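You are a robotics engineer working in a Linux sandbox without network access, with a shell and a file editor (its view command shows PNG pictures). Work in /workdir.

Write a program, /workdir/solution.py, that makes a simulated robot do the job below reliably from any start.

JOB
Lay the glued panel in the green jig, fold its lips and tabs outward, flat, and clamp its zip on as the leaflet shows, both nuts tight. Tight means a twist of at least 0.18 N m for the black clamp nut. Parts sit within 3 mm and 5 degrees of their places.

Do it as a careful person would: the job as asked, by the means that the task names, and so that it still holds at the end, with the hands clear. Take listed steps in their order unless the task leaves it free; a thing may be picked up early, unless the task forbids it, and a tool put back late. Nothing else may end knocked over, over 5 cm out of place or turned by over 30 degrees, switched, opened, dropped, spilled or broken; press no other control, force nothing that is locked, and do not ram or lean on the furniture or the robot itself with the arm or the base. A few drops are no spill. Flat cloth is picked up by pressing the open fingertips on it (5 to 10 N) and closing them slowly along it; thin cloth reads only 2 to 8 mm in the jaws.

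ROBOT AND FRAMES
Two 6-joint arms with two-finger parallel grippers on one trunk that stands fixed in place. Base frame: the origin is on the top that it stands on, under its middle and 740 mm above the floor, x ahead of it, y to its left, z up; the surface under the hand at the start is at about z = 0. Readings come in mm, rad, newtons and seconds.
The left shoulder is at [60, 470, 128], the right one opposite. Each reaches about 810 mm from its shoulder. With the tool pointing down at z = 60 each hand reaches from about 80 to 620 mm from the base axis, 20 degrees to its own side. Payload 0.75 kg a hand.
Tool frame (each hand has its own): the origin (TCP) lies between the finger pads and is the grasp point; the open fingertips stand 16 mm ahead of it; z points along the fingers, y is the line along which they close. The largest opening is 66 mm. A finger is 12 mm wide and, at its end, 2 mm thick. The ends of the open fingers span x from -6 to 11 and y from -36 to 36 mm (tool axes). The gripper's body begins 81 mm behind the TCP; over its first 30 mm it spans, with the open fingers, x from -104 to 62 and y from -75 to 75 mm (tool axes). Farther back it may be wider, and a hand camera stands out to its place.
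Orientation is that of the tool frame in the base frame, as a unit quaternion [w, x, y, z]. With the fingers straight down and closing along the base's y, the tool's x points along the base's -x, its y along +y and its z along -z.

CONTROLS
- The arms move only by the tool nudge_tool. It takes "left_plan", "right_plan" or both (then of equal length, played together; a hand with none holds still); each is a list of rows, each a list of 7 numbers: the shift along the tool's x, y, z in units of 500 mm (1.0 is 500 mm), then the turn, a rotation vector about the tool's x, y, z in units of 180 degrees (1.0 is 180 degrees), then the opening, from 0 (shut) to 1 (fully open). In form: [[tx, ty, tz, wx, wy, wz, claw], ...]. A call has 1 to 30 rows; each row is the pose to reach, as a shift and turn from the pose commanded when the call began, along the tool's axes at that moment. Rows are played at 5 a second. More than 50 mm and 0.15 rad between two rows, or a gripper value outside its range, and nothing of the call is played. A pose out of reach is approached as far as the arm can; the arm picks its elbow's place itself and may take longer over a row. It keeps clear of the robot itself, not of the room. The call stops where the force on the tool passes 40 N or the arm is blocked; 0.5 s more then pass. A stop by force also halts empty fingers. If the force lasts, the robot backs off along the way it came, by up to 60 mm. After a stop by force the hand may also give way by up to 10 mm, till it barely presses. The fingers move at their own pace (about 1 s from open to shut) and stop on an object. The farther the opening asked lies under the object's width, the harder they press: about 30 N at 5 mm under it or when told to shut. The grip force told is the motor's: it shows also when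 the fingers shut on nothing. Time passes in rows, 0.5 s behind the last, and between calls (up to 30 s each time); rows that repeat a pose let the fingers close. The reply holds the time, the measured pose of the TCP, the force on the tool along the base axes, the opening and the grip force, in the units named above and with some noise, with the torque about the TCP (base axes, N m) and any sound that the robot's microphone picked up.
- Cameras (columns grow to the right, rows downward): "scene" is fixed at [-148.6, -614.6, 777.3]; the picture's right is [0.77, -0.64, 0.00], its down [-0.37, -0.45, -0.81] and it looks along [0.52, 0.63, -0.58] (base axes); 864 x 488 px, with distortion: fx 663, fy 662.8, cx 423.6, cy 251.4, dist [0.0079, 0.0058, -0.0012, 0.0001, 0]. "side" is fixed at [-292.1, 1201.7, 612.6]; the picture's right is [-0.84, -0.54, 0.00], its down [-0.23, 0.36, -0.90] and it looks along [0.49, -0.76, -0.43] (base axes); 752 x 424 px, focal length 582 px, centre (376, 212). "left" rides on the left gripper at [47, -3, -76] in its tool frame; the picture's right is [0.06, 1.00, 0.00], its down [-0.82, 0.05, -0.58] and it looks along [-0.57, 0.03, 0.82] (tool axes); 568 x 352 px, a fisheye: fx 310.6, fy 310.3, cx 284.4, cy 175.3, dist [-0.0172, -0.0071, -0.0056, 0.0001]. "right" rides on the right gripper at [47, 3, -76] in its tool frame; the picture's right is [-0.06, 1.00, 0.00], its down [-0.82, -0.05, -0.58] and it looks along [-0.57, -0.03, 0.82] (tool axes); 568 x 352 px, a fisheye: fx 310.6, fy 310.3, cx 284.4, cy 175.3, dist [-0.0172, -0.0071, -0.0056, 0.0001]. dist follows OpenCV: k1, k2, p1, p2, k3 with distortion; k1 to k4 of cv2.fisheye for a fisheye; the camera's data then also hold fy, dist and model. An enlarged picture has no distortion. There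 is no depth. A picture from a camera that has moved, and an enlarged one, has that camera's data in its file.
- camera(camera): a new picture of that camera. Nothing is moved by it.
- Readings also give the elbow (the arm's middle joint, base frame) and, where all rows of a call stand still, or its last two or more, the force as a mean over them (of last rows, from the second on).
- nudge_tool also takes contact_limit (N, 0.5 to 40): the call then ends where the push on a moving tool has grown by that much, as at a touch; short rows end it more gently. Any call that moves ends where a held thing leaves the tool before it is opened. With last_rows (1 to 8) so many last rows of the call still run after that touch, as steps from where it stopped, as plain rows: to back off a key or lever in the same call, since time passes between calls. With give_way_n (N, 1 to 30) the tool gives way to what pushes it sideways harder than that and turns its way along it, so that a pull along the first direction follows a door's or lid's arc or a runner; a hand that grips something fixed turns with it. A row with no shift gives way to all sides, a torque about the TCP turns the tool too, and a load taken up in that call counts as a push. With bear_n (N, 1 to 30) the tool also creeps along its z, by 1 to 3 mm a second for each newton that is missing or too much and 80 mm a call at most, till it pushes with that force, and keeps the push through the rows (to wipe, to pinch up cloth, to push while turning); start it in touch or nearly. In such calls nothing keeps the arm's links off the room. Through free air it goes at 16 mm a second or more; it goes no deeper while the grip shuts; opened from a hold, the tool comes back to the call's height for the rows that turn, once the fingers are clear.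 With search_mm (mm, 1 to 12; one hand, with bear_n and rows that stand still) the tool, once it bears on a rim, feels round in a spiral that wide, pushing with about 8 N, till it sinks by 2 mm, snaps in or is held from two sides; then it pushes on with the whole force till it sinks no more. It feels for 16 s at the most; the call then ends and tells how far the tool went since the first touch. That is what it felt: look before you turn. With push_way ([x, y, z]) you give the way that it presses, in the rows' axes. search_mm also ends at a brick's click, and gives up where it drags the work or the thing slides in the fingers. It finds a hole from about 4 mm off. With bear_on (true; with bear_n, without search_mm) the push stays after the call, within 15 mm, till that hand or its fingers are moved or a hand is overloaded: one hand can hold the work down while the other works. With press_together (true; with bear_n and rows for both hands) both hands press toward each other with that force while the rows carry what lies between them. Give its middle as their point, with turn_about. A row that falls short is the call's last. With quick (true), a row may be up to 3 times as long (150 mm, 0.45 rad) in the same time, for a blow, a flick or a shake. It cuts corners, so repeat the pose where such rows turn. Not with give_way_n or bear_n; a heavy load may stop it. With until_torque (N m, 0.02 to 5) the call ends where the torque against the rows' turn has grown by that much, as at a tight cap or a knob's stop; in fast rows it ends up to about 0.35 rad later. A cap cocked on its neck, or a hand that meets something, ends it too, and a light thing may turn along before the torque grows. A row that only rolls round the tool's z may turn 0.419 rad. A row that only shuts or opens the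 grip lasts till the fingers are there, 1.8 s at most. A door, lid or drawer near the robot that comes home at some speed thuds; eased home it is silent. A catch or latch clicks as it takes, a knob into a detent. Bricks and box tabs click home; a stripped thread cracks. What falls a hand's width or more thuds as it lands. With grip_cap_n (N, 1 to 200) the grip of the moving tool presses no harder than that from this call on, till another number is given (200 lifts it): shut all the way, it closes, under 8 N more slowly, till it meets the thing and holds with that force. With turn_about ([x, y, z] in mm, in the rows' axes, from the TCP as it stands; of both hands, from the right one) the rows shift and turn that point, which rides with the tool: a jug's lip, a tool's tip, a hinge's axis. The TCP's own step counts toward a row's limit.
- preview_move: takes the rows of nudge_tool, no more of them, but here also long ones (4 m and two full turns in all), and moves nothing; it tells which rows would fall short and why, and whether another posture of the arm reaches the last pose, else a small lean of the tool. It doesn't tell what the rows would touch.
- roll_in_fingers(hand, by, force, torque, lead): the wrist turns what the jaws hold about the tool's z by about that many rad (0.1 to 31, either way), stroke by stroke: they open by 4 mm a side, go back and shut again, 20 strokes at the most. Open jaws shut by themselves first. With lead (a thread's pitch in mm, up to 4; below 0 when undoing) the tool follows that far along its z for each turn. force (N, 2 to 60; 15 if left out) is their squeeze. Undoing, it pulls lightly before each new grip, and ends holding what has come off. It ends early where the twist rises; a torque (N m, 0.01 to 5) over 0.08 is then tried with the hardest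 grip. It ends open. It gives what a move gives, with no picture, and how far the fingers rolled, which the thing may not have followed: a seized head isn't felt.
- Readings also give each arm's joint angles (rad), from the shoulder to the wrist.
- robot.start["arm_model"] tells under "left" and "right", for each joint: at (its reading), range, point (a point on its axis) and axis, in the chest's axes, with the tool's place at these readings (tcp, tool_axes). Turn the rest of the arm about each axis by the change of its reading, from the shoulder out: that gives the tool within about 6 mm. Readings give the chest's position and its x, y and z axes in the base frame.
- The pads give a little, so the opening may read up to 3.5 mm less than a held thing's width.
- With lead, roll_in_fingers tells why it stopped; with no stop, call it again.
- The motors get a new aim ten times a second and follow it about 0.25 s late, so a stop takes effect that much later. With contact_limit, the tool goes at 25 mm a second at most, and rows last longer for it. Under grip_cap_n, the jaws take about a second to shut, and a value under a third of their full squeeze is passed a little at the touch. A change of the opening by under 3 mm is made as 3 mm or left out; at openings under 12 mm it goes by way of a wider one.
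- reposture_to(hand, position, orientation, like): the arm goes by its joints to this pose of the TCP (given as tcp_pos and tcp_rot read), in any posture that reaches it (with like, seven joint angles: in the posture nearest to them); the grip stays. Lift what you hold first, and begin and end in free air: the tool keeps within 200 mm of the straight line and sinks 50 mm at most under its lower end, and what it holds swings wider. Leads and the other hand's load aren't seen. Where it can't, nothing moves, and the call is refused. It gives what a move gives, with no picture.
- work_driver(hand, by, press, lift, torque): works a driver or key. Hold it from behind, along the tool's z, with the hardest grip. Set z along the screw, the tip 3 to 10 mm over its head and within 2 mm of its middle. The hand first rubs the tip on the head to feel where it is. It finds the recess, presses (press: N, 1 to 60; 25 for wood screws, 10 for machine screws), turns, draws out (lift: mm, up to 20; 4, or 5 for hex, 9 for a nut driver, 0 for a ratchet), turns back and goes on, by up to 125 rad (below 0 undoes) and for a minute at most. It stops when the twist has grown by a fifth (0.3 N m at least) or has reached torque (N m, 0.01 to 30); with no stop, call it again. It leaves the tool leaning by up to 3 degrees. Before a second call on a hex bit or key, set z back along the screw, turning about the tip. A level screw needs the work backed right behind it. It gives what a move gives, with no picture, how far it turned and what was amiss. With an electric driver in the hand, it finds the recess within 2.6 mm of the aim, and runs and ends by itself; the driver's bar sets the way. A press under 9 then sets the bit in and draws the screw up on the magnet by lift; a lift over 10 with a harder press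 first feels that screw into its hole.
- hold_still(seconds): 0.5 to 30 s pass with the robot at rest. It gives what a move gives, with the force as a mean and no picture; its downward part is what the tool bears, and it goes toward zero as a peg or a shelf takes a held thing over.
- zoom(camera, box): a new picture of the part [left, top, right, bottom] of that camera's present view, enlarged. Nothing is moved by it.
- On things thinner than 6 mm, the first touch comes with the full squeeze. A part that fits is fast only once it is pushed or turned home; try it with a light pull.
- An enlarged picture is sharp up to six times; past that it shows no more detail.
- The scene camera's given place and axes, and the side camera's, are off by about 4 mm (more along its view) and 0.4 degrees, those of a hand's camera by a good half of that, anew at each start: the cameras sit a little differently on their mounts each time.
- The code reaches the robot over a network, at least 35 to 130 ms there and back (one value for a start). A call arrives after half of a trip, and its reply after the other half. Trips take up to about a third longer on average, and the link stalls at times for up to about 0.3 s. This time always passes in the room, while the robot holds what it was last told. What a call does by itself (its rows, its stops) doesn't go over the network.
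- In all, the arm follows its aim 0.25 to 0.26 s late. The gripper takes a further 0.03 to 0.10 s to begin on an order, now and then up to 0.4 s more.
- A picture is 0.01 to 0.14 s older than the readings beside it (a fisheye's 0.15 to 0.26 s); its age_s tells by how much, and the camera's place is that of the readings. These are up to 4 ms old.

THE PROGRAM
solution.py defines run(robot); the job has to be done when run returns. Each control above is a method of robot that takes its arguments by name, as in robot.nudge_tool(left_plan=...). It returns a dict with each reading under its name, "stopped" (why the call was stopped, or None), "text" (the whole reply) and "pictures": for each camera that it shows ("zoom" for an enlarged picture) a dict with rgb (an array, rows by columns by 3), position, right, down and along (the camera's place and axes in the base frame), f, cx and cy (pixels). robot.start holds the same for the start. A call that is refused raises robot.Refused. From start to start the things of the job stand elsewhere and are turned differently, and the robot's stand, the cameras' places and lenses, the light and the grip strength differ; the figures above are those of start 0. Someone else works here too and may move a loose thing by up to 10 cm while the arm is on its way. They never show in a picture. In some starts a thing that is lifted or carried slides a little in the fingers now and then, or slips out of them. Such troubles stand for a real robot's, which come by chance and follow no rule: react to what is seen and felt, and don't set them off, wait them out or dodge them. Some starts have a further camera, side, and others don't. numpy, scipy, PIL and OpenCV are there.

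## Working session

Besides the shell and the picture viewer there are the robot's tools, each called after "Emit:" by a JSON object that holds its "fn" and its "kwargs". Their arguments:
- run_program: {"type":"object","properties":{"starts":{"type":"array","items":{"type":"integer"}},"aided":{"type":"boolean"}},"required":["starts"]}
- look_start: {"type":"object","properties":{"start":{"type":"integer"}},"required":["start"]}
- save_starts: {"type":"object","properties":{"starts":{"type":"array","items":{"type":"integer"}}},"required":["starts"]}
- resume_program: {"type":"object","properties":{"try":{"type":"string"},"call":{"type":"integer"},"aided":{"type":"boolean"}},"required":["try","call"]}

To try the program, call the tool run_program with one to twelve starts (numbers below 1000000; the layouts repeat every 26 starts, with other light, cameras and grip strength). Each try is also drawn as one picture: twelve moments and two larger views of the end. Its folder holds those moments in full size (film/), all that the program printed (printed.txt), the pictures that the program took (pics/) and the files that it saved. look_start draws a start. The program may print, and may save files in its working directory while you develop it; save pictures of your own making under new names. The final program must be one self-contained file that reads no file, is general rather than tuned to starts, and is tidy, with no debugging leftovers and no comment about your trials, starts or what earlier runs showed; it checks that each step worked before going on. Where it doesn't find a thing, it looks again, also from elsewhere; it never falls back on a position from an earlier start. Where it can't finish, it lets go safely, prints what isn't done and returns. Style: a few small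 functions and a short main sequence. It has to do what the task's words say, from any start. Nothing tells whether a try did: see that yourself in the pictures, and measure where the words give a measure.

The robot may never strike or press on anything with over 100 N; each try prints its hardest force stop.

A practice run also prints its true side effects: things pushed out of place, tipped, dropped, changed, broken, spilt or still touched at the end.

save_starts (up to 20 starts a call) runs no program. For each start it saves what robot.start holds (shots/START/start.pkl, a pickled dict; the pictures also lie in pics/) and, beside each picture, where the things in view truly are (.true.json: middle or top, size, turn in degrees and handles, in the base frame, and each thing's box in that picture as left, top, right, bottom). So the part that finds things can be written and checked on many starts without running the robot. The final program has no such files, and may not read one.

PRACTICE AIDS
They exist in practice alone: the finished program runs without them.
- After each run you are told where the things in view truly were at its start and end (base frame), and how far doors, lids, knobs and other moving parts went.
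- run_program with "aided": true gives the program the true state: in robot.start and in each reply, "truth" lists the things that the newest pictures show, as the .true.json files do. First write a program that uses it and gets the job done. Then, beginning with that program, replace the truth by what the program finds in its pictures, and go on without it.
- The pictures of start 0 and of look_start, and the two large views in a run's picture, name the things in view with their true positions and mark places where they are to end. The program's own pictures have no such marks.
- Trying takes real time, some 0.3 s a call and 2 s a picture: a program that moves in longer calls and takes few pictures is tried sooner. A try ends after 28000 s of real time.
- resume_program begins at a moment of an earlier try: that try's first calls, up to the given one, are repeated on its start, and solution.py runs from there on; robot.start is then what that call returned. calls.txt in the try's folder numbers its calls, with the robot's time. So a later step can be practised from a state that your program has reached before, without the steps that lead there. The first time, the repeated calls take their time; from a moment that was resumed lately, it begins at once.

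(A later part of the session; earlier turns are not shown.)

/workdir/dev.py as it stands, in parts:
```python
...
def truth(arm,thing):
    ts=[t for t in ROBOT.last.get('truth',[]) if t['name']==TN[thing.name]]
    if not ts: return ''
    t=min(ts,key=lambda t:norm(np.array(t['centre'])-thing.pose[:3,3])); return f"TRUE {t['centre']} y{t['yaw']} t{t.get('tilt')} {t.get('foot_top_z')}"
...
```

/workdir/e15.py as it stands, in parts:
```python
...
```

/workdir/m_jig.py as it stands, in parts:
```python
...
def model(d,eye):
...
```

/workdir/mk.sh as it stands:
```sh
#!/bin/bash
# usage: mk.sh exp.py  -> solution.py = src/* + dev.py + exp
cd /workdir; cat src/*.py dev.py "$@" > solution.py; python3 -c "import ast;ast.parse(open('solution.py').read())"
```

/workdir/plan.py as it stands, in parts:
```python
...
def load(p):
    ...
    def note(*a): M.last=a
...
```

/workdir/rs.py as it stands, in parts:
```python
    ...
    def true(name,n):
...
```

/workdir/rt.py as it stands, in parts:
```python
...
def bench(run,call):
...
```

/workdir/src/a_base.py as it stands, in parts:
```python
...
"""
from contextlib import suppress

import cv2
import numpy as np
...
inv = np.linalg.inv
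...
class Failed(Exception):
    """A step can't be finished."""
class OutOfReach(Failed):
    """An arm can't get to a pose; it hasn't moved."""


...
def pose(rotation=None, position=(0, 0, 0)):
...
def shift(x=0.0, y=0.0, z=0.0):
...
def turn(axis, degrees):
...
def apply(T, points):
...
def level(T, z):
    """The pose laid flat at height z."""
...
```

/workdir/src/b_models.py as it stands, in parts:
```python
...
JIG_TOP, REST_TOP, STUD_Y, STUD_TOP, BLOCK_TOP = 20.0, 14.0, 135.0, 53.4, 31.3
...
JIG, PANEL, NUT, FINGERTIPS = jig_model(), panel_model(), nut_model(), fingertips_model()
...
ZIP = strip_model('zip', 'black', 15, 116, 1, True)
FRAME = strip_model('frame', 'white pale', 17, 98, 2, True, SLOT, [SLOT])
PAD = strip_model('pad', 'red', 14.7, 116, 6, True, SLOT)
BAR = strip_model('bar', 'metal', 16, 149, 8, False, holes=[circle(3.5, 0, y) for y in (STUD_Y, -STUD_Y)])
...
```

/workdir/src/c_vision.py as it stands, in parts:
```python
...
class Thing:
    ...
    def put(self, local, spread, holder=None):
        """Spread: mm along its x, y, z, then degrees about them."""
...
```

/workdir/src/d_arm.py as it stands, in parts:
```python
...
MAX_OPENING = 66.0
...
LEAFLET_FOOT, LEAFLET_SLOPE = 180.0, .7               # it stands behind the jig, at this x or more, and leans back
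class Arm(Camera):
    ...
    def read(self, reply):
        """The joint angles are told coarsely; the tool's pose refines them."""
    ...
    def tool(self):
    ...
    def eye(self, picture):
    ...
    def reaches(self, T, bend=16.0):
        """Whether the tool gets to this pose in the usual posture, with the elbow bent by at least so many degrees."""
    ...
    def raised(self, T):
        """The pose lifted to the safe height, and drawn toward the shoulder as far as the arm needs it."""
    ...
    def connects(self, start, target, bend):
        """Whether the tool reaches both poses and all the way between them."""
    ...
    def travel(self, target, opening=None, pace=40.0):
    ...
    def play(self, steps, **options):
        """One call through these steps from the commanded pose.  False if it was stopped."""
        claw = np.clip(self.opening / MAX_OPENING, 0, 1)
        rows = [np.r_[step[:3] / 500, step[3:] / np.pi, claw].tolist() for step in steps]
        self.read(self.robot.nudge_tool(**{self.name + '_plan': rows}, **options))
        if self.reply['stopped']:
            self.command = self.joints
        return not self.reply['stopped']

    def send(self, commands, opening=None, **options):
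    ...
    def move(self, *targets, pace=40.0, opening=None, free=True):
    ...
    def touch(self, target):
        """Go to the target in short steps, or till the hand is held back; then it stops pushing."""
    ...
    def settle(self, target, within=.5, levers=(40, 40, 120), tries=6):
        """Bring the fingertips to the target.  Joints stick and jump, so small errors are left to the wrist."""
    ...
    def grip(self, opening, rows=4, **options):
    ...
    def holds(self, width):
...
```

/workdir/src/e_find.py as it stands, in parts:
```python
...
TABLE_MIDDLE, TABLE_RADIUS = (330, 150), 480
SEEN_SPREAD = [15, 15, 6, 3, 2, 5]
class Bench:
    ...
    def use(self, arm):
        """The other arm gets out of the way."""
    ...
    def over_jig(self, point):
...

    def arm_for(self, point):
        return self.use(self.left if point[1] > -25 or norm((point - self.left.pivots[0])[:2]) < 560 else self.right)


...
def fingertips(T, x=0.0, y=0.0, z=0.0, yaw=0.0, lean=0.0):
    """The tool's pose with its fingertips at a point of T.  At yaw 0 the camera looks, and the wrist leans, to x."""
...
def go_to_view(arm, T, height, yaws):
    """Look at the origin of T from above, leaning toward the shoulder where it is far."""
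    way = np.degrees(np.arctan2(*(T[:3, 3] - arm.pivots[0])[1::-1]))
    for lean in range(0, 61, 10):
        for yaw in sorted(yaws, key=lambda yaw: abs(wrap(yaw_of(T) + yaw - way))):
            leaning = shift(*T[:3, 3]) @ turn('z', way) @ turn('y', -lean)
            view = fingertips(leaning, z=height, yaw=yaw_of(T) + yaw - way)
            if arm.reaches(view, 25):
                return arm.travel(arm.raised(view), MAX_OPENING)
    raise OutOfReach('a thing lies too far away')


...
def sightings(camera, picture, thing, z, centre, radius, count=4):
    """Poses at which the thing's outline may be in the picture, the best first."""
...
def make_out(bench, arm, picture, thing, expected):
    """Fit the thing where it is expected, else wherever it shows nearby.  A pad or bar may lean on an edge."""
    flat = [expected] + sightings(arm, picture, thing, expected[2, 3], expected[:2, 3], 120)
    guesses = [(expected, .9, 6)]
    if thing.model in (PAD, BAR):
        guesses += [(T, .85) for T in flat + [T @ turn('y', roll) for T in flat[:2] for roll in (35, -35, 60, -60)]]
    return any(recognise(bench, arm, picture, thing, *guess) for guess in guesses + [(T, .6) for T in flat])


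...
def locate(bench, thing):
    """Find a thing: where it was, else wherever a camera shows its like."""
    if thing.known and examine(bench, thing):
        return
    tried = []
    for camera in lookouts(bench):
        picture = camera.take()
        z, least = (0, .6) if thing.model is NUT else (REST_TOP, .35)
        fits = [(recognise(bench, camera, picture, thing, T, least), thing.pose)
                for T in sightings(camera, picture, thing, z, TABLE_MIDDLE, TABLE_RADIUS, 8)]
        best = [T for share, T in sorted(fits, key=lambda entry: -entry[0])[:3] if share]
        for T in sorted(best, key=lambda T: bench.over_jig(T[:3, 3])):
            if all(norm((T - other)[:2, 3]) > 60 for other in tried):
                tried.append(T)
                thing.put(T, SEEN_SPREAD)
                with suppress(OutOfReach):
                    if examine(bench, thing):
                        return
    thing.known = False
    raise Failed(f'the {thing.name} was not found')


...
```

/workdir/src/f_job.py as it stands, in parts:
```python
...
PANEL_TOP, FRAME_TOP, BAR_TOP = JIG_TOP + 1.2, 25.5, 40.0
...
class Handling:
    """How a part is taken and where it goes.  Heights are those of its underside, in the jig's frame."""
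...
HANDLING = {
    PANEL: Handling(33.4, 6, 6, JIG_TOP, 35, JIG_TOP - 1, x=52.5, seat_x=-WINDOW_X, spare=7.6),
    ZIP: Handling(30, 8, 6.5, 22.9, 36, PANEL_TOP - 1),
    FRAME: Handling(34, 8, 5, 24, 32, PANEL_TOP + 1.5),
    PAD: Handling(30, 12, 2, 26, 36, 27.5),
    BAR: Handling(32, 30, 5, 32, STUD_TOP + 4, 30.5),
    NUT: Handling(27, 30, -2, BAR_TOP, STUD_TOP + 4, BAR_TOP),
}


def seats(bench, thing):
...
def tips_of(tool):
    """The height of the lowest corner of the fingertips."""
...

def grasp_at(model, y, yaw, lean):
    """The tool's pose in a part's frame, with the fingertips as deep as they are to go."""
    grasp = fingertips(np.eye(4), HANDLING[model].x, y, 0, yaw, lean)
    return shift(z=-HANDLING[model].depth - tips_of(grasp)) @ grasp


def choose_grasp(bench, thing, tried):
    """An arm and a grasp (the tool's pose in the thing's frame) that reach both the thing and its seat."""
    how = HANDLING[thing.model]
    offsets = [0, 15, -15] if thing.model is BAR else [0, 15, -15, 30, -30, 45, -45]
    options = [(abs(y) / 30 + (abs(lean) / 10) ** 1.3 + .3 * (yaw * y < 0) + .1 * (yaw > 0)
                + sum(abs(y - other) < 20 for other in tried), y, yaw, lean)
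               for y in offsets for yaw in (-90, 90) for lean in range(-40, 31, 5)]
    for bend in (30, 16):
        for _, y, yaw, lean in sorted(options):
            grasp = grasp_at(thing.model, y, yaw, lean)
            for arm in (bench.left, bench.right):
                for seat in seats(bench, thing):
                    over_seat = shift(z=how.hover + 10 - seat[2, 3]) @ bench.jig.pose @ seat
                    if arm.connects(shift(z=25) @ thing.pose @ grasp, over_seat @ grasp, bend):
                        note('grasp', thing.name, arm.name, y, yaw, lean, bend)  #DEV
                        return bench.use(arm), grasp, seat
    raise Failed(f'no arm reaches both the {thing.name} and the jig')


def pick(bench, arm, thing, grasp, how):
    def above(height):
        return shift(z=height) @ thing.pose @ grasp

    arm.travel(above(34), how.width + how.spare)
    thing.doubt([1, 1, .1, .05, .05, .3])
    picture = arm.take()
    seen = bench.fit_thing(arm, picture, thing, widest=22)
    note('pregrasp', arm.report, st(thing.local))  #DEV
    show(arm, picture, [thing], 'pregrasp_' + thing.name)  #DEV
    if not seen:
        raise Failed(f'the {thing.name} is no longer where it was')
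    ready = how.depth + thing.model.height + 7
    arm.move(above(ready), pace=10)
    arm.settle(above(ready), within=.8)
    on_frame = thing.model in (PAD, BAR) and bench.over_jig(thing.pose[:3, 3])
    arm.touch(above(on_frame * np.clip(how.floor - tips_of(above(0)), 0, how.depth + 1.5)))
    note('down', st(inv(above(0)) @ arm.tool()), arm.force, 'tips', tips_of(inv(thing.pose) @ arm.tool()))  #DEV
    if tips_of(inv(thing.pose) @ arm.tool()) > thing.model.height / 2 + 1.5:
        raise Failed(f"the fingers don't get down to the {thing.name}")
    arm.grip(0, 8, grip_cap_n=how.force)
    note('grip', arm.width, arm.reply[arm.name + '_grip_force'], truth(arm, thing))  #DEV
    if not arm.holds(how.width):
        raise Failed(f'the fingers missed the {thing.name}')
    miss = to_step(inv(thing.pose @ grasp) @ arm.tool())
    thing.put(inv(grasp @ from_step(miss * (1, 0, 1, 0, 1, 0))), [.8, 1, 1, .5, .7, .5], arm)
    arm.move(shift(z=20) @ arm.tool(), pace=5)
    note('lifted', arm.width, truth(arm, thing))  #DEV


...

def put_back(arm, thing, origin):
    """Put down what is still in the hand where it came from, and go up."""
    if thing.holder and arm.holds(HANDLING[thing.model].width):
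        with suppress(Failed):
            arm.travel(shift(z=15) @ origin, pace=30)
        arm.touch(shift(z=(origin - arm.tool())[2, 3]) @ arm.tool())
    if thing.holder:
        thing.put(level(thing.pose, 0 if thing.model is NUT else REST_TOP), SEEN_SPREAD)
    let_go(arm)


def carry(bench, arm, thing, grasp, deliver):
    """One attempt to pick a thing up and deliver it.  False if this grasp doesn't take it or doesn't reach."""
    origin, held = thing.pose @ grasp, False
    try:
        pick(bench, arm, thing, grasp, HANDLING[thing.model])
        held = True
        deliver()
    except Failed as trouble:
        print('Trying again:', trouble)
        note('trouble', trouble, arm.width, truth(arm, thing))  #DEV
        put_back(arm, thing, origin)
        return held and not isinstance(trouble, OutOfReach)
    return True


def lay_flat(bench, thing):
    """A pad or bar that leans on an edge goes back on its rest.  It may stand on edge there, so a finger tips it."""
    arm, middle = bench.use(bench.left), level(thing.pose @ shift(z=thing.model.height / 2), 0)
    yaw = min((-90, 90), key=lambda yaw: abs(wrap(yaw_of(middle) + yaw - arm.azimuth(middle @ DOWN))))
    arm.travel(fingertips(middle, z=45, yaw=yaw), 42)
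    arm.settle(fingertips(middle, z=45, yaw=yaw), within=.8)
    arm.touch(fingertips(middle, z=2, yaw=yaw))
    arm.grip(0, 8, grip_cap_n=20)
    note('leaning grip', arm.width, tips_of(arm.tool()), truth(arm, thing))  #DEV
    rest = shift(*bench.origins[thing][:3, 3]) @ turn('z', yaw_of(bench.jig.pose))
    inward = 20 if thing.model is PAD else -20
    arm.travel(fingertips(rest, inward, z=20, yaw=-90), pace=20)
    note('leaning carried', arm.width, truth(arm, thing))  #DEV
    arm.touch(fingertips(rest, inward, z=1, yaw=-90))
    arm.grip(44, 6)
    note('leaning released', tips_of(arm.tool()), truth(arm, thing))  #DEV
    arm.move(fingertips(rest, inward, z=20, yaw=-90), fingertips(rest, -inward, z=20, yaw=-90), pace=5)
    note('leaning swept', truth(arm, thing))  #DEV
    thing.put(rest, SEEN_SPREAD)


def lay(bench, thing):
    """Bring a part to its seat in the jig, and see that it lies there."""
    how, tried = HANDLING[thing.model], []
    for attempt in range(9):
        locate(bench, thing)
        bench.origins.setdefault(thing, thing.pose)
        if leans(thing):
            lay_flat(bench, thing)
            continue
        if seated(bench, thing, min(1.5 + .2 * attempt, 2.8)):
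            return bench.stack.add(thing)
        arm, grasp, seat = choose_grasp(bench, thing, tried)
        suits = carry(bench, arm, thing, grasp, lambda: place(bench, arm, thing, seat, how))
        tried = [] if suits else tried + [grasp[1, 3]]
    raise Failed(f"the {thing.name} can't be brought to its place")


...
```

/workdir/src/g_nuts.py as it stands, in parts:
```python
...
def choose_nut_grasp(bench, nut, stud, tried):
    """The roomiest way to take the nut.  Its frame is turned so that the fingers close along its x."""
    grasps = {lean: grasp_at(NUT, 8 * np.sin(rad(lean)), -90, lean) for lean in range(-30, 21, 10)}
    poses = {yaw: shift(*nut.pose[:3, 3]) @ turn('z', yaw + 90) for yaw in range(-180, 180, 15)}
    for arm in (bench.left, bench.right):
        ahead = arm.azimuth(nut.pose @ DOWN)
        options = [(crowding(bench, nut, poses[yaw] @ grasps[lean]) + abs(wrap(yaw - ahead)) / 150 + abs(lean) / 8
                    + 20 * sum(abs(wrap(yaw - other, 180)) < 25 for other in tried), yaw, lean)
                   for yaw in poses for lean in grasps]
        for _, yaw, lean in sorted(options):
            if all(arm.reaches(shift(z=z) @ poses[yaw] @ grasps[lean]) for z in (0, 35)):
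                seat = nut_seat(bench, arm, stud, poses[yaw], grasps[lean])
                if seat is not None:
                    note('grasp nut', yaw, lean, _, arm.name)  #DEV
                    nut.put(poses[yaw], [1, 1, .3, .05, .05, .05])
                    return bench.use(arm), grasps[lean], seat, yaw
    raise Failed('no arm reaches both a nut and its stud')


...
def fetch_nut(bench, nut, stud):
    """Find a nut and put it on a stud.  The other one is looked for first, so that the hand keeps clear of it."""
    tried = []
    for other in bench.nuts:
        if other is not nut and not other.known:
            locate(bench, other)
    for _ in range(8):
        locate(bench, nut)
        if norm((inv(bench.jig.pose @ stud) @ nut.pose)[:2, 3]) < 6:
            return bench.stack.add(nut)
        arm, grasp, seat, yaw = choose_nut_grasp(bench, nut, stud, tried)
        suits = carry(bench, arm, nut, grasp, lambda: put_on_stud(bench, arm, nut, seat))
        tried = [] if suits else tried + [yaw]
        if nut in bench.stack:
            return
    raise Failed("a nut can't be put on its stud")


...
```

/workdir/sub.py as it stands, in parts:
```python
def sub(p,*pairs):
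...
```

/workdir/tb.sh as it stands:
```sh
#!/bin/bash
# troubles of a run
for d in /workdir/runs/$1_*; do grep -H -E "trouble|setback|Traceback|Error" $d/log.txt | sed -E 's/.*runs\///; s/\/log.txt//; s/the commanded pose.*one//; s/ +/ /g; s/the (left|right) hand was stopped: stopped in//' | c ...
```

```bash
cd /workdir && cp -r src bak/src_078 && cat > ed1.py <<'E'
from sub import sub
sub('src/a_base.py',("""An arm can't get to a pose; it hasn't moved.""","""An arm can't get to a pose."""))
sub('src/d_arm.py',("""        if self.reply['stopped']:
            self.command = self.joints
        return not self.reply['stopped']
""","""        fell_short = 'out of reach' in self.reply['text']
        if self.reply['stopped'] or fell_short:
            self.command = self.joints
        if fell_short:
            raise OutOfReach(f'the {self.name} hand fell short of its place')
        return not self.reply['stopped']
"""))
sub('src/e_find.py',
("""    def arm_for(self, point):""",'''    def may_hold(self, thing, point):
        """Whether a thing may lie there: before the robot, and before the leaflet unless it is a nut."""
        return point[0] > 30 and (thing.model is NUT or apply(inv(self.jig.pose), point)[0] < LEAFLET_FOOT + 15)

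    def arm_for(self, point):'''),
("""                for T in sightings(camera, picture, thing, z, TABLE_MIDDLE, TABLE_RADIUS, 8)]
        best""","""                for T in sightings(camera, picture, thing, z, TABLE_MIDDLE, TABLE_RADIUS, 8)
                if bench.may_hold(thing, T[:3, 3])]
        best"""),
("""            if arm.reaches(view, 25):
                return arm.travel(arm.raised(view), MAX_OPENING)
""","""            if arm.reaches(view, 25):
                with suppress(OutOfReach):
                    return arm.travel(arm.raised(view), MAX_OPENING)
"""),
("A pad or bar may lean on an edge.","A strip that fell may lean on an edge."),
("""    if thing.model in (PAD, BAR):
        guesses""","""    fallen_zip = thing.model is ZIP and thing in bench.origins and not bench.over_jig(expected[:3, 3])
    if thing.model in (FRAME, PAD, BAR) or fallen_zip:
        guesses"""),
)
sub('src/f_job.py',
("""    NUT: Handling(27, 30, -2, BAR_TOP, STUD_TOP + 4, BAR_TOP),
}
""","""    NUT: Handling(27, 30, -2, BAR_TOP, STUD_TOP + 4, BAR_TOP),
}
BY_THE_TEETH = Handling(6, 8, -.5, 22.9, 36, PANEL_TOP)                # for a zip with no room under its edges
"""),
("def grasp_at(model, y, yaw, lean):","def grasp_at(how, y, yaw, lean):"),
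("""    grasp = fingertips(np.eye(4), HANDLING[model].x, y, 0, yaw, lean)
    return shift(z=-HANDLING[model].depth - tips_of(grasp)) @ grasp""","""    grasp = fingertips(np.eye(4), how.x, y, 0, yaw, lean)
    return shift(z=-how.depth - tips_of(grasp)) @ grasp"""),
("def choose_grasp(bench, thing, tried):","def choose_grasp(bench, thing, how, tried):"),
("""    how = HANDLING[thing.model]
    offsets""","    offsets"),
("grasp_at(thing.model, y, yaw, lean)","grasp_at(how, y, yaw, lean)"),
("""    if tips_of(inv(thing.pose) @ arm.tool()) > thing.model.height / 2 + 1.5:""",
 """    if tips_of(inv(thing.pose) @ arm.tool()) > max(thing.model.height / 2 + 1.5, 3 - how.depth):"""),
("def put_back(arm, thing, origin):","def put_back(arm, thing, how, origin):"),
("arm.holds(HANDLING[thing.model].width)","arm.holds(how.width)"),
("def carry(bench, arm, thing, grasp, deliver):","def carry(bench, arm, thing, how, grasp, deliver):"),
("pick(bench, arm, thing, grasp, HANDLING[thing.model])","pick(bench, arm, thing, grasp, how)"),
("put_back(arm, thing, origin)\n        return","put_back(arm, thing, how, origin)\n        return"),
("    how, tried = HANDLING[thing.model], []\n","    tried = []\n"),
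("""        arm, grasp, seat = choose_grasp(bench, thing, tried)
        suits = carry(bench, arm, thing, grasp, lambda""","""        by_teeth = thing.model is ZIP and (thing.pose[2, 3] < 3 or len(tried) % 2)
        how = BY_THE_TEETH if by_teeth else HANDLING[thing.model]
        arm, grasp, seat = choose_grasp(bench, thing, how, tried)
        suits = carry(bench, arm, thing, how, grasp, lambda"""),
)
sub('src/g_nuts.py',("grasp_at(NUT, 8","grasp_at(HANDLING[NUT], 8"),("carry(bench, arm, nut, grasp,","carry(bench, arm, nut, HANDLING[NUT], grasp,"))
E
python3 ed1.py; cat sub.py; grep -n "grasp_at\|choose_grasp" plan*.py | head; python3 - <<'E'
import json,glob
for f in glob.glob('/workdir/shots/*/pics/*.true.json'):
    d=json.load(open(f)); d=d if isinstance(d,list) else d.get('things',d)
    for t in d:
        if t['name'] in('zip rest','frame rest','pad rest','bar rest'): print(f[15:22],t['name'],t['centre'],t['size'],t.get('yaw'))
E
```

```text
def sub(p,*pairs):
    s=open(p).read()
    for a,b in pairs:
        assert s.count(a)==1,(p,a,s.count(a))
        s=s.replace(a,b)
    open(p,'w').write(s)
plan.py:43:                arm,g,seat=M.choose_grasp(b,th,[]); how=M.HANDLING[th.model]
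plan2.py:24:                    arm,g,seat=M.choose_grasp(b,th,[]); how=M.HANDLING[th.model]
2/pics/ zip rest [296.0, -161.0, 7.0] [110.0, 150.0, 14.0] -97.0
2/pics/ bar rest [470.0, 115.0, 7.0] [170.0, 100.0, 14.0] -90.0
2/pics/ zip rest [296.0, -161.0, 7.0] [110.0, 150.0, 14.0] -97.0
2/pics/ bar rest [470.0, 115.0, 7.0] [170.0, 100.0, 14.0] -90.0
2/pics/ zip rest [296.0, -161.0, 7.0] [110.0, 150.0, 14.0] -97.0
2/pics/ bar rest [470.0, 115.0, 7.0] [170.0, 100.0, 14.0] -90.0
2/pics/ zip rest [296.0, -161.0, 7.0] [110.0, 150.0, 14.0] -97.0
2/pics/ bar rest [470.0, 115.0, 7.0] [170.0, 100.0, 14.0] -90.0
7/pics/ zip rest [219.0, -119.0, 7.0] [110.0, 150.0, 14.0] -99.0
7/pics/ bar rest [470.0, 115.0, 7.0] [170.0, 100.0, 14.0] -90.0
7/pics/ zip rest [219.0, -119.0, 7.0] [110.0, 150.0, 14.0] -99.0
7/pics/ bar rest [470.0, 115.0, 7.0] [170.0, 100.0, 14.0] -90.0
7/pics/ zip rest [219.0, -119.0, 7.0] [110.0, 150.0, 14.0] -99.0
7/pics/ bar rest [470.0, 115.0, 7.0] [170.0, 100.0, 14.0] -90.0
7/pics/ zip rest [219.0, -119.0, 7.0] [110.0, 150.0, 14.0] -99.0
7/pics/ bar rest [470.0, 115.0, 7.0] [170.0, 100.0, 14.0] -90.0
```

```bash
cd /workdir && cat > ed2.py <<'E'
from sub import sub
import re
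s=open('src/f_job.py').read()
a=s.index('def lay_flat'); b=s.index('def lay(bench')
s=s[:a]+'''def choose_flat_grasp(bench, thing, middle):
    """An arm and a yaw for a leaning strip, and a pose on its rest whose x is to be where the upper face looks."""
    rest = level(bench.origins[thing], REST_TOP)
    rests = [rest, rest @ turn('z', 180)]
    if thing.model in (PAD, BAR):                     # each lies at an end of their rest
        rests = [T for T in rests if (T[:3, 0] @ bench.jig.pose[:3, 0] > 0) == (thing.model is PAD)]
    for arm, yaw, rest in product((bench.left, bench.right), (-90, 90), rests):
        if arm.connects(fingertips(middle, z=30, yaw=yaw), fingertips(rest, z=20, yaw=yaw), 20):
            return bench.use(arm), yaw, rest
    raise Failed(f'no arm reaches both the {thing.name} and its rest')


def lay_flat(bench, thing):
    """A strip that leans on an edge goes back on its rest.  It may stand on edge there, so a finger tips it over."""
    middle = level(thing.pose @ shift(z=thing.model.height / 2), 0)
    middle = middle @ turn('z', 180 * (thing.pose[:3, 2] @ middle[:3, 0] < 0))
    arm, yaw, rest = choose_flat_grasp(bench, thing, middle)
    above = fingertips(middle, z=thing.pose[2, 3] + 32, yaw=yaw)
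    arm.travel(above, 42)
    arm.settle(above, within=.8)
    arm.touch(fingertips(middle, z=2, yaw=yaw))
    arm.grip(0, 8, grip_cap_n=20)
    note('leaning grip', arm.width, tips_of(arm.tool()), truth(arm, thing))  #DEV
    arm.travel(fingertips(rest, 20, z=35, yaw=yaw), pace=20)
    note('leaning carried', arm.width, truth(arm, thing))  #DEV
    arm.touch(fingertips(rest, 20, z=1, yaw=yaw))
    arm.grip(44, 6)
    note('leaning released', tips_of(arm.tool()), truth(arm, thing))  #DEV
    arm.move(fingertips(rest, 20, z=20, yaw=yaw), fingertips(rest, -20, z=20, yaw=yaw), pace=5)
    note('leaning swept', truth(arm, thing))  #DEV
    thing.put(rest, SEEN_SPREAD)


'''+s[b:]
open('src/f_job.py','w').write(s)
sub('src/a_base.py',("from contextlib import suppress\n","from contextlib import suppress\nfrom itertools import product\n"))
sub('plan2.py',("arm,g,seat=M.choose_grasp(b,th,[]); how=M.HANDLING[th.model]","how=M.HANDLING[th.model]; arm,g,seat=M.choose_grasp(b,th,how,[])"))
E
python3 ed2.py; ./mk.sh e15.py; grep -n "grip_cap_n=20" src/f_job.py
```

```text
236:    arm.grip(0, 8, grip_cap_n=20)
```

```bash
cd /workdir && sed -i 's/arm.grip(0, 8, grip_cap_n=20)/arm.grip(0, 8, grip_cap_n=HANDLING[thing.model].force)/' src/f_job.py && ./mk.sh e15.py
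```

```text
(no output)
```

Emit:
{"fn": "run_program", "kwargs": {"starts": [235,236,237,247,77,244], "aided": true}}

```text
start 235: the program ran to its end; ended at 397 s after 210 calls; force stops 0; side effects: none; picture: runs/079_start235/film.png
truly, at the start (base frame, mm): glued purse panel middle [335.0, 416.0, 15.0], turned -88.0 degrees; black zip middle [317.0, -147.0, 17.0], turned 34.0 degrees; white stiffener frame middle [354.0, -202.0, 15.0], turned 34.0 degrees; red press pad middle [439.0, 149.0, 17.0], turned -91.0 degrees; press bar middle [503.0, 148.0, 18.0], turned -91.0 degrees; black clamp nut middle [133.0, 341.0, 8.0], turned 90.0 degrees; black clamp nut middle [582.0, 373.0, 8.0], turned -56.0 degrees; letter e type middle [388.0, -467.0, 20.0], turned -90.0 degrees; letter r type middle [388.0, -511.0, 20.0], turned 90.0 degrees; letter t type middle [442.0, -489.0, 20.0], turned -90.0 degrees; letter m type middle [442.0, -533.0, 20.0], turned -90.0 degrees; slotted plate middle [370.0, -365.0, 17.0], turned 0.0 degrees; type board middle [415.0, -555.0, 5.0], turned -90.0 degrees; plate rest middle [370.0, -365.0, 7.0], turned -90.0 degrees; leaflet middle [609.0, -555.0, 133.0], turned -90.0 degrees; lower window lip middle [359.0, 416.0, 19.0], turned to 68.0 degrees (shut 0.0, open 110.0)
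truly, at the end (base frame, mm): glued purse panel middle [305.0, 114.0, 21.0], turned -90.0 degrees; black zip middle [335.0, 114.0, 25.0], turned -90.0 degrees; white stiffener frame middle [334.0, 115.0, 24.0], turned 90.0 degrees; red press pad middle [439.0, 149.0, 17.0], turned -91.0 degrees; press bar middle [503.0, 148.0, 18.0], turned -91.0 degrees; black clamp nut middle [133.0, 341.0, 8.0], turned 90.0 degrees; black clamp nut middle [582.0, 373.0, 8.0], turned -56.0 degrees; letter e type middle [388.0, -467.0, 20.0], turned -90.0 degrees; letter r type middle [388.0, -511.0, 20.0], turned 90.0 degrees; panel rest middle [335.0, 416.0, 7.0], turned -88.0 degrees; slotted plate middle [370.0, -365.0, 17.0], turned 0.0 degrees; plate rest middle [370.0, -365.0, 7.0], turned -90.0 degrees; letter t type middle [442.0, -489.0, 20.0], turned -90.0 degrees; letter m type middle [442.0, -533.0, 20.0], turned -90.0 degrees; type board middle [415.0, -555.0, 5.0], turned -90.0 degrees; leaflet middle [609.0, -555.0, 133.0], turned -90.0 degrees
truly, parts that move: lower window lip turns from 0 (shut) to 110 (open) degrees: 68 at the start, -0 to 68 on the way, -0 at the end; upper window lip turns from 0 (shut) to 110 (open) degrees: 68 at the start, -0 to 68 on the way, -0 at the end; second end tab turns from 0 (shut) to 110 (open) degrees: 68 at the start, -0 to 68 on the way, -0 at the end; first end tab turns from 0 (shut) to 110 (open) degrees: 68 at the start, -0 to 68 on the way, -0 at the end

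start 236: the program ran to its end; ended at 460 s after 234 calls; force stops 0; side effects: none; picture: runs/079_start236/film.png
truly, at the start (base frame, mm): glued purse panel middle [298.0, 412.0, 15.0], turned -76.0 degrees; black zip middle [300.0, -128.0, 17.0], turned -7.0 degrees; white stiffener frame middle [292.0, -194.0, 15.0], turned -7.0 degrees; red press pad middle [438.0, 115.0, 17.0], turned -90.0 degrees; press bar middle [502.0, 115.0, 18.0], turned -90.0 degrees; black clamp nut middle [482.0, 475.0, 8.0], turned 19.0 degrees; black clamp nut middle [471.0, 389.0, 8.0], turned 16.0 degrees; zip rest middle [296.0, -161.0, 7.0], turned -97.0 degrees; bar rest middle [470.0, 115.0, 7.0], turned -90.0 degrees; lower window lip middle [321.0, 418.0, 19.0], turned to 68.0 degrees (shut 0.0, open 110.0); upper window lip middle [334.0, 421.0, 19.0], turned to 68.0 degrees (shut 0.0, open 110.0); panel rest middle [298.0, 412.0, 7.0], turned -76.0 degrees; first end tab middle [306.0, 503.0, 18.0], turned to 68.0 degrees (shut 0.0, open 110.0); leaflet middle [633.0, 70.0, 133.0], turned -90.0 degrees; slotted plate middle [370.0, -365.0, 17.0], turned 0.0 degrees; plate rest middle [370.0, -365.0, 7.0], turned -90.0 degrees
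truly, at the end (base frame, mm): glued purse panel middle [305.0, 115.0, 21.0], turned -90.0 degrees; black zip middle [336.0, 115.0, 25.0], turned -90.0 degrees; white stiffener frame middle [335.0, 115.0, 24.0], turned -90.0 degrees; red press pad middle [438.0, 115.0, 17.0], turned -90.0 degrees; press bar middle [502.0, 115.0, 18.0], turned -90.0 degrees; black clamp nut middle [482.0, 475.0, 8.0], turned 19.0 degrees; black clamp nut middle [471.0, 389.0, 8.0], turned 16.0 degrees; panel rest middle [298.0, 412.0, 7.0], turned -76.0 degrees; letter e type middle [388.0, -467.0, 20.0], turned -90.0 degrees; letter r type middle [388.0, -511.0, 20.0], turned 90.0 degrees; slotted plate middle [370.0, -365.0, 17.0], turned 0.0 degrees; letter t type middle [442.0, -489.0, 20.0], turned -90.0 degrees; plate rest middle [370.0, -365.0, 7.0], turned -90.0 degrees; letter m type middle [442.0, -533.0, 20.0], turned -90.0 degrees; type board middle [415.0, -555.0, 5.0], turned -90.0 degrees; leaflet middle [609.0, -555.0, 133.0], turned -90.0 degrees
truly, parts that move: lower window lip turns from 0 (shut) to 110 (open) degrees: 68 at the start, -0 to 68 on the way, -0 at the end; upper window lip turns from 0 (shut) to 110 (open) degrees: 68 at the start, 0 to 68 on the way, -0 at the end; first end tab turns from 0 (shut) to 110 (open) degrees: 68 at the start, -0 to 68 on the way, -0 at the end; second end tab turns from 0 (shut) to 110 (open) degrees: 68 at the start, -0 to 68 on the way, -0 at the end

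start 237: the program ran to its end; ended at 391 s after 207 calls; force stops 0; side effects: none; picture: runs/079_start237/film.png
truly, at the start (base frame, mm): glued purse panel middle [319.0, 402.0, 15.0], turned -91.0 degrees; black zip middle [223.0, -78.0, 17.0], turned -23.0 degrees; white stiffener frame middle [197.0, -139.0, 15.0], turned -23.0 degrees; red press pad middle [428.0, 98.0, 17.0], turned -91.0 degrees; press bar middle [492.0, 97.0, 18.0], turned -91.0 degrees; black clamp nut middle [426.0, 416.0, 8.0], turned 67.0 degrees; black clamp nut middle [444.0, 296.0, 8.0], turned 142.0 degrees; zip rest middle [210.0, -108.0, 7.0], turned -113.0 degrees; bar rest middle [460.0, 98.0, 7.0], turned -91.0 degrees; lower window lip middle [343.0, 402.0, 19.0], turned to 68.0 degrees (shut 0.0, open 110.0); upper window lip middle [357.0, 401.0, 19.0], turned to 68.0 degrees (shut 0.0, open 110.0); panel rest middle [319.0, 402.0, 7.0], turned -91.0 degrees; first end tab middle [351.0, 487.0, 18.0], turned to 68.0 degrees (shut 0.0, open 110.0); leaflet middle [634.0, 149.0, 133.0], turned -88.0 degrees; slotted plate middle [370.0, -365.0, 17.0], turned 0.0 degrees; plate rest middle [370.0, -365.0, 7.0], turned -90.0 degrees
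truly, at the end (base frame, mm): glued purse panel middle [305.0, 115.0, 21.0], turned -90.0 degrees; black zip middle [335.0, 115.0, 25.0], turned -90.0 degrees; white stiffener frame middle [335.0, 115.0, 24.0], turned -90.0 degrees; red press pad middle [428.0, 98.0, 17.0], turned -91.0 degrees; press bar middle [492.0, 97.0, 18.0], turned -91.0 degrees; black clamp nut middle [507.0, 396.0, 8.0], turned 62.0 degrees; black clamp nut middle [444.0, 296.0, 8.0], turned 142.0 degrees; letter e type middle [388.0, -467.0, 20.0], turned -90.0 degrees; panel rest middle [319.0, 402.0, 7.0], turned -91.0 degrees; letter r type middle [388.0, -511.0, 20.0], turned 90.0 degrees; slotted plate middle [370.0, -365.0, 17.0], turned 0.0 degrees; plate rest middle [370.0, -365.0, 7.0], turned -90.0 degrees; letter t type middle [442.0, -489.0, 20.0], turned -90.0 degrees; letter m type middle [442.0, -533.0, 20.0], turned -90.0 degrees; type board middle [415.0, -555.0, 5.0], turned -90.0 degrees; leaflet middle [609.0, -555.0, 133.0], turned -90.0 degrees
truly, parts that move: lower window lip turns from 0 (shut) to 110 (open) degrees: 68 at the start, -0 to 68 on the way, -0 at the end; upper window lip turns from 0 (shut) to 110 (open) degrees: 68 at the start, -0 to 68 on the way, -0 at the end; first end tab turns from 0 (shut) to 110 (open) degrees: 68 at the start, -0 to 68 on the way, -0 at the end; second end tab turns from 0 (shut) to 110 (open) degrees: 68 at the start, -0 to 68 on the way, -0 at the end

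start 247: the program ran to its end; ended at 737 s after 338 calls; force stops 0; side effects: none; picture: runs/079_start247/film.png
truly, at the start (base frame, mm): glued purse panel middle [262.0, 396.0, 15.0], turned -81.0 degrees; black zip middle [360.0, -141.0, 17.0], turned -4.0 degrees; white stiffener frame middle [355.0, -207.0, 15.0], turned -4.0 degrees; red press pad middle [436.0, 108.0, 17.0], turned -91.0 degrees; press bar middle [500.0, 107.0, 18.0], turned -91.0 degrees; black clamp nut middle [382.0, 466.0, 8.0], turned -14.0 degrees; black clamp nut middle [451.0, 340.0, 8.0], turned 118.0 degrees; zip rest middle [358.0, -174.0, 7.0], turned -94.0 degrees; bar rest middle [468.0, 107.0, 7.0], turned -91.0 degrees; second end tab middle [306.0, 315.0, 18.0], turned to 68.0 degrees (shut 0.0, open 110.0); upper window lip middle [299.0, 401.0, 19.0], turned to 68.0 degrees (shut 0.0, open 110.0); lower window lip middle [286.0, 399.0, 19.0], turned to 68.0 degrees (shut 0.0, open 110.0); panel rest middle [262.0, 396.0, 7.0], turned -81.0 degrees; leaflet middle [638.0, 122.0, 133.0], turned -88.0 degrees; slotted plate middle [370.0, -365.0, 17.0], turned 0.0 degrees; plate rest middle [370.0, -365.0, 7.0], turned -90.0 degrees
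truly, at the end (base frame, mm): glued purse panel middle [305.0, 114.0, 21.0], turned -90.0 degrees; black zip middle [336.0, 114.0, 25.0], turned -90.0 degrees; white stiffener frame middle [336.0, -51.0, 25.0], turned -39.0 degrees; red press pad middle [437.0, 108.0, 17.0], turned -91.0 degrees; press bar middle [500.0, 107.0, 18.0], turned -91.0 degrees; black clamp nut middle [382.0, 466.0, 8.0], turned -14.0 degrees; black clamp nut middle [451.0, 340.0, 8.0], turned 118.0 degrees; letter e type middle [388.0, -467.0, 20.0], turned -90.0 degrees; letter r type middle [388.0, -511.0, 20.0], turned 90.0 degrees; panel rest middle [262.0, 396.0, 7.0], turned -81.0 degrees; slotted plate middle [370.0, -365.0, 17.0], turned 0.0 degrees; letter t type middle [442.0, -489.0, 20.0], turned -90.0 degrees; plate rest middle [370.0, -365.0, 7.0], turned -90.0 degrees; letter m type middle [442.0, -533.0, 20.0], turned -90.0 degrees; type board middle [415.0, -555.0, 5.0], turned -90.0 degrees; leaflet middle [609.0, -555.0, 133.0], turned -90.0 degrees
truly, parts that move: second end tab turns from 0 (shut) to 110 (open) degrees: 68 at the start, -0 to 68 on the way, -0 at the end; upper window lip turns from 0 (shut) to 110 (open) degrees: 68 at the start, -0 to 68 on the way, -0 at the end; lower window lip turns from 0 (shut) to 110 (open) degrees: 68 at the start, -0 to 68 on the way, -0 at the end; first end tab turns from 0 (shut) to 110 (open) degrees: 68 at the start, -0 to 68 on the way, -0 at the end
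NOT DONE lay the frame

start 77: the program ran to its end; ended at 564 s after 293 calls; force stops 0; side effects: none; picture: runs/079_start77/film.png
truly, at the start (base frame, mm): glued purse panel middle [313.0, 466.0, 15.0], turned -87.0 degrees; black zip middle [277.0, -52.0, 17.0], turned 15.0 degrees; white stiffener frame middle [294.0, -116.0, 15.0], turned 15.0 degrees; red press pad middle [426.0, 180.0, 17.0], turned -89.0 degrees; press bar middle [490.0, 181.0, 18.0], turned -89.0 degrees; black clamp nut middle [568.0, 437.0, 8.0], turned -151.0 degrees; black clamp nut middle [490.0, 482.0, 8.0], turned -9.0 degrees; letter r type middle [388.0, -461.0, 20.0], turned 90.0 degrees; letter m type middle [442.0, -483.0, 20.0], turned -90.0 degrees; letter e type middle [388.0, -417.0, 20.0], turned -90.0 degrees; letter t type middle [442.0, -439.0, 20.0], turned -90.0 degrees; type board middle [415.0, -505.0, 5.0], turned -90.0 degrees; leaflet middle [609.0, -505.0, 133.0], turned -90.0 degrees; slotted plate middle [370.0, -315.0, 17.0], turned 0.0 degrees; plate rest middle [370.0, -315.0, 7.0], turned -90.0 degrees; lower window lip middle [337.0, 467.0, 19.0], turned to 68.0 degrees (shut 0.0, open 110.0)
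truly, at the end (base frame, mm): glued purse panel middle [306.0, 164.0, 21.0], turned -90.0 degrees; black zip middle [335.0, 165.0, 25.0], turned -90.0 degrees; white stiffener frame middle [335.0, 165.0, 24.0], turned -90.0 degrees; red press pad middle [426.0, 180.0, 17.0], turned -89.0 degrees; press bar middle [490.0, 181.0, 18.0], turned -89.0 degrees; black clamp nut middle [568.0, 437.0, 8.0], turned -151.0 degrees; black clamp nut middle [490.0, 482.0, 8.0], turned -9.0 degrees; panel rest middle [313.0, 466.0, 7.0], turned -87.0 degrees; letter r type middle [388.0, -461.0, 20.0], turned 90.0 degrees; letter e type middle [388.0, -417.0, 20.0], turned -90.0 degrees; type board middle [415.0, -505.0, 5.0], turned -90.0 degrees; letter m type middle [442.0, -483.0, 20.0], turned -90.0 degrees; letter t type middle [442.0, -439.0, 20.0], turned -90.0 degrees; slotted plate middle [370.0, -315.0, 17.0], turned 0.0 degrees; plate rest middle [370.0, -315.0, 7.0], turned -90.0 degrees; leaflet middle [609.0, -505.0, 133.0], turned -90.0 degrees
truly, parts that move: lower window lip turns from 0 (shut) to 110 (open) degrees: 68 at the start, -0 to 68 on the way, -0 at the end; upper window lip turns from 0 (shut) to 110 (open) degrees: 68 at the start, -0 to 68 on the way, -0 at the end; second end tab turns from 0 (shut) to 110 (open) degrees: 68 at the start, -0 to 68 on the way, -0 at the end; first end tab turns from 0 (shut) to 110 (open) degrees: 68 at the start, -0 to 68 on the way, -0 at the end

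start 244: the program ran to its end; ended at 374 s after 207 calls; force stops 0; side effects: none; picture: runs/079_start244/film.png
truly, at the start (base frame, mm): glued purse panel middle [299.0, 475.0, 15.0], turned -82.0 degrees; black zip middle [196.0, -60.0, 17.0], turned -9.0 degrees; white stiffener frame middle [185.0, -125.0, 15.0], turned -9.0 degrees; red press pad middle [376.0, 145.0, 17.0], turned -90.0 degrees; press bar middle [440.0, 145.0, 18.0], turned -90.0 degrees; black clamp nut middle [177.0, 357.0, 8.0], turned 15.0 degrees; black clamp nut middle [497.0, 444.0, 8.0], turned 108.0 degrees; letter m type middle [392.0, -483.0, 20.0], turned -90.0 degrees; letter t type middle [392.0, -439.0, 20.0], turned -90.0 degrees; letter r type middle [338.0, -461.0, 20.0], turned 90.0 degrees; leaflet middle [559.0, -505.0, 133.0], turned -90.0 degrees; letter e type middle [338.0, -417.0, 20.0], turned -90.0 degrees; type board middle [365.0, -505.0, 5.0], turned -90.0 degrees; slotted plate middle [320.0, -315.0, 17.0], turned 0.0 degrees; plate rest middle [320.0, -315.0, 7.0], turned -90.0 degrees; lower window lip middle [322.0, 479.0, 19.0], turned to 68.0 degrees (shut 0.0, open 110.0)
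truly, at the end (base frame, mm): glued purse panel middle [255.0, 165.0, 21.0], turned -90.0 degrees; black zip middle [286.0, 165.0, 25.0], turned -90.0 degrees; white stiffener frame middle [286.0, 164.0, 24.0], turned -90.0 degrees; red press pad middle [376.0, 145.0, 17.0], turned -90.0 degrees; press bar middle [440.0, 145.0, 18.0], turned -90.0 degrees; black clamp nut middle [177.0, 357.0, 8.0], turned 15.0 degrees; black clamp nut middle [497.0, 444.0, 8.0], turned 108.0 degrees; letter r type middle [338.0, -461.0, 20.0], turned 90.0 degrees; panel rest middle [299.0, 475.0, 7.0], turned -82.0 degrees; letter e type middle [338.0, -417.0, 20.0], turned -90.0 degrees; letter m type middle [392.0, -483.0, 20.0], turned -90.0 degrees; letter t type middle [392.0, -439.0, 20.0], turned -90.0 degrees; type board middle [365.0, -505.0, 5.0], turned -90.0 degrees; slotted plate middle [320.0, -315.0, 17.0], turned 0.0 degrees; plate rest middle [320.0, -315.0, 7.0], turned -90.0 degrees; leaflet middle [559.0, -505.0, 133.0], turned -90.0 degrees
truly, parts that move: lower window lip turns from 0 (shut) to 110 (open) degrees: 68 at the start, -0 to 68 on the way, -0 at the end; upper window lip turns from 0 (shut) to 110 (open) degrees: 68 at the start, -0 to 68 on the way, -0 at the end; second end tab turns from 0 (shut) to 110 (open) degrees: 68 at the start, -0 to 68 on the way, -0 at the end; first end tab turns from 0 (shut) to 110 (open) degrees: 68 at the start, -0 to 68 on the way, -0 at the end
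```

```bash
cd /workdir && ./tb.sh 079 | cut -c1-200 | head -60; grep -H "leaning" runs/079*/log.txt | cut -c1-150
```

```text
079_start235:[96] trouble the right hand was stopped: TEST DROP 4/30 44.3 TRUE [318.0, -136.0, 17.0] y30.0 t0 [14.0, 19.0]
079_start235:[166] trouble the right hand was stopped: TEST DROP 7/29 48.2 TRUE [334.0, -126.0, 12.0] y2.0 t5 [2.0, 21.0]
079_start236:[108] trouble the right hand was stopped: TEST DROP 7/23 44.5 TRUE [300.0, -74.0, 20.0] y-25.0 t4 [13.0, 27.0]
079_start236:[186] trouble the right hand was stopped: TEST DROP 12/23 47.6 TRUE [318.0, 14.0, 31.0] y-61.0 t6 [21.0, 41.0]
079_start237:[100] trouble the left hand was stopped: TEST DROP 10/20 44.3 TRUE [274.0, 23.0, 31.0] y-63.0 t3 [21.0, 40.0]
079_start237:[160] trouble the right hand was stopped: TEST DROP 11/20 48.5 TRUE [300.0, 54.0, 29.0] y-79.0 t4 [21.0, 36.0]
079_start244:[94] trouble the left hand was stopped: TEST DROP 12/23 44.4 TRUE [239.0, 68.0, 31.0] y-67.0 t7 [21.0, 41.0]
079_start244:[155] trouble the right hand was stopped: TEST DROP 9/23 48.3 TRUE [224.0, 17.0, 21.0] y-45.0 t2 [18.0, 24.0]
079_start247:[92] trouble the right hand was stopped: TEST DROP 9/23 43.6 TRUE [388.0, 5.0, 23.0] y-49.0 t8 [8.0, 38.0]
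079_start247:[156] trouble the right hand was stopped: TEST DROP 10/23 47.5 TRUE [336.0, -51.0, 25.0] y-39.0 t36 [0.0, 51.0]
079_start247:[216] setback the frame was not found
079_start247:[273] setback the frame was not found
079_start247:[332] setback the frame was not found
079_start77:[110] trouble the left hand was stopped: TEST DROP 8/26 44.5 TRUE [290.0, 0.0, 21.0] y-14.0 t10 [12.0, 31.0]
079_start77:[131] trouble the fingers missed the zip 17.6 TRUE [290.0, -3.0, 21.0] y-12.0 t11 [12.0, 30.0]
079_start77:[184] trouble the right hand was stopped: TEST DROP 10/25 48.4 TRUE [298.0, 5.0, 20.0] y-31.0 t7 [12.0, 29.0]
079_start77:[204] trouble the fingers don't get down to the frame 48.0 TRUE [298.0, 5.0, 20.0] y-31.0 t7 [12.0, 29.0]
079_start77:[223] trouble the fingers missed the frame 0.0 TRUE [298.0, 5.0, 20.0] y-31.0 t7 [12.0, 29.0]
079_start77:[233] trouble the fingers don't get down to the frame 48.4 TRUE [298.0, 5.0, 20.0] y-31.0 t7 [12.0, 29.0]
079_start77:[250] trouble the fingers missed the frame 37.4 TRUE [298.0, 5.0, 20.0] y-31.0 t7 [12.0, 29.0]
```

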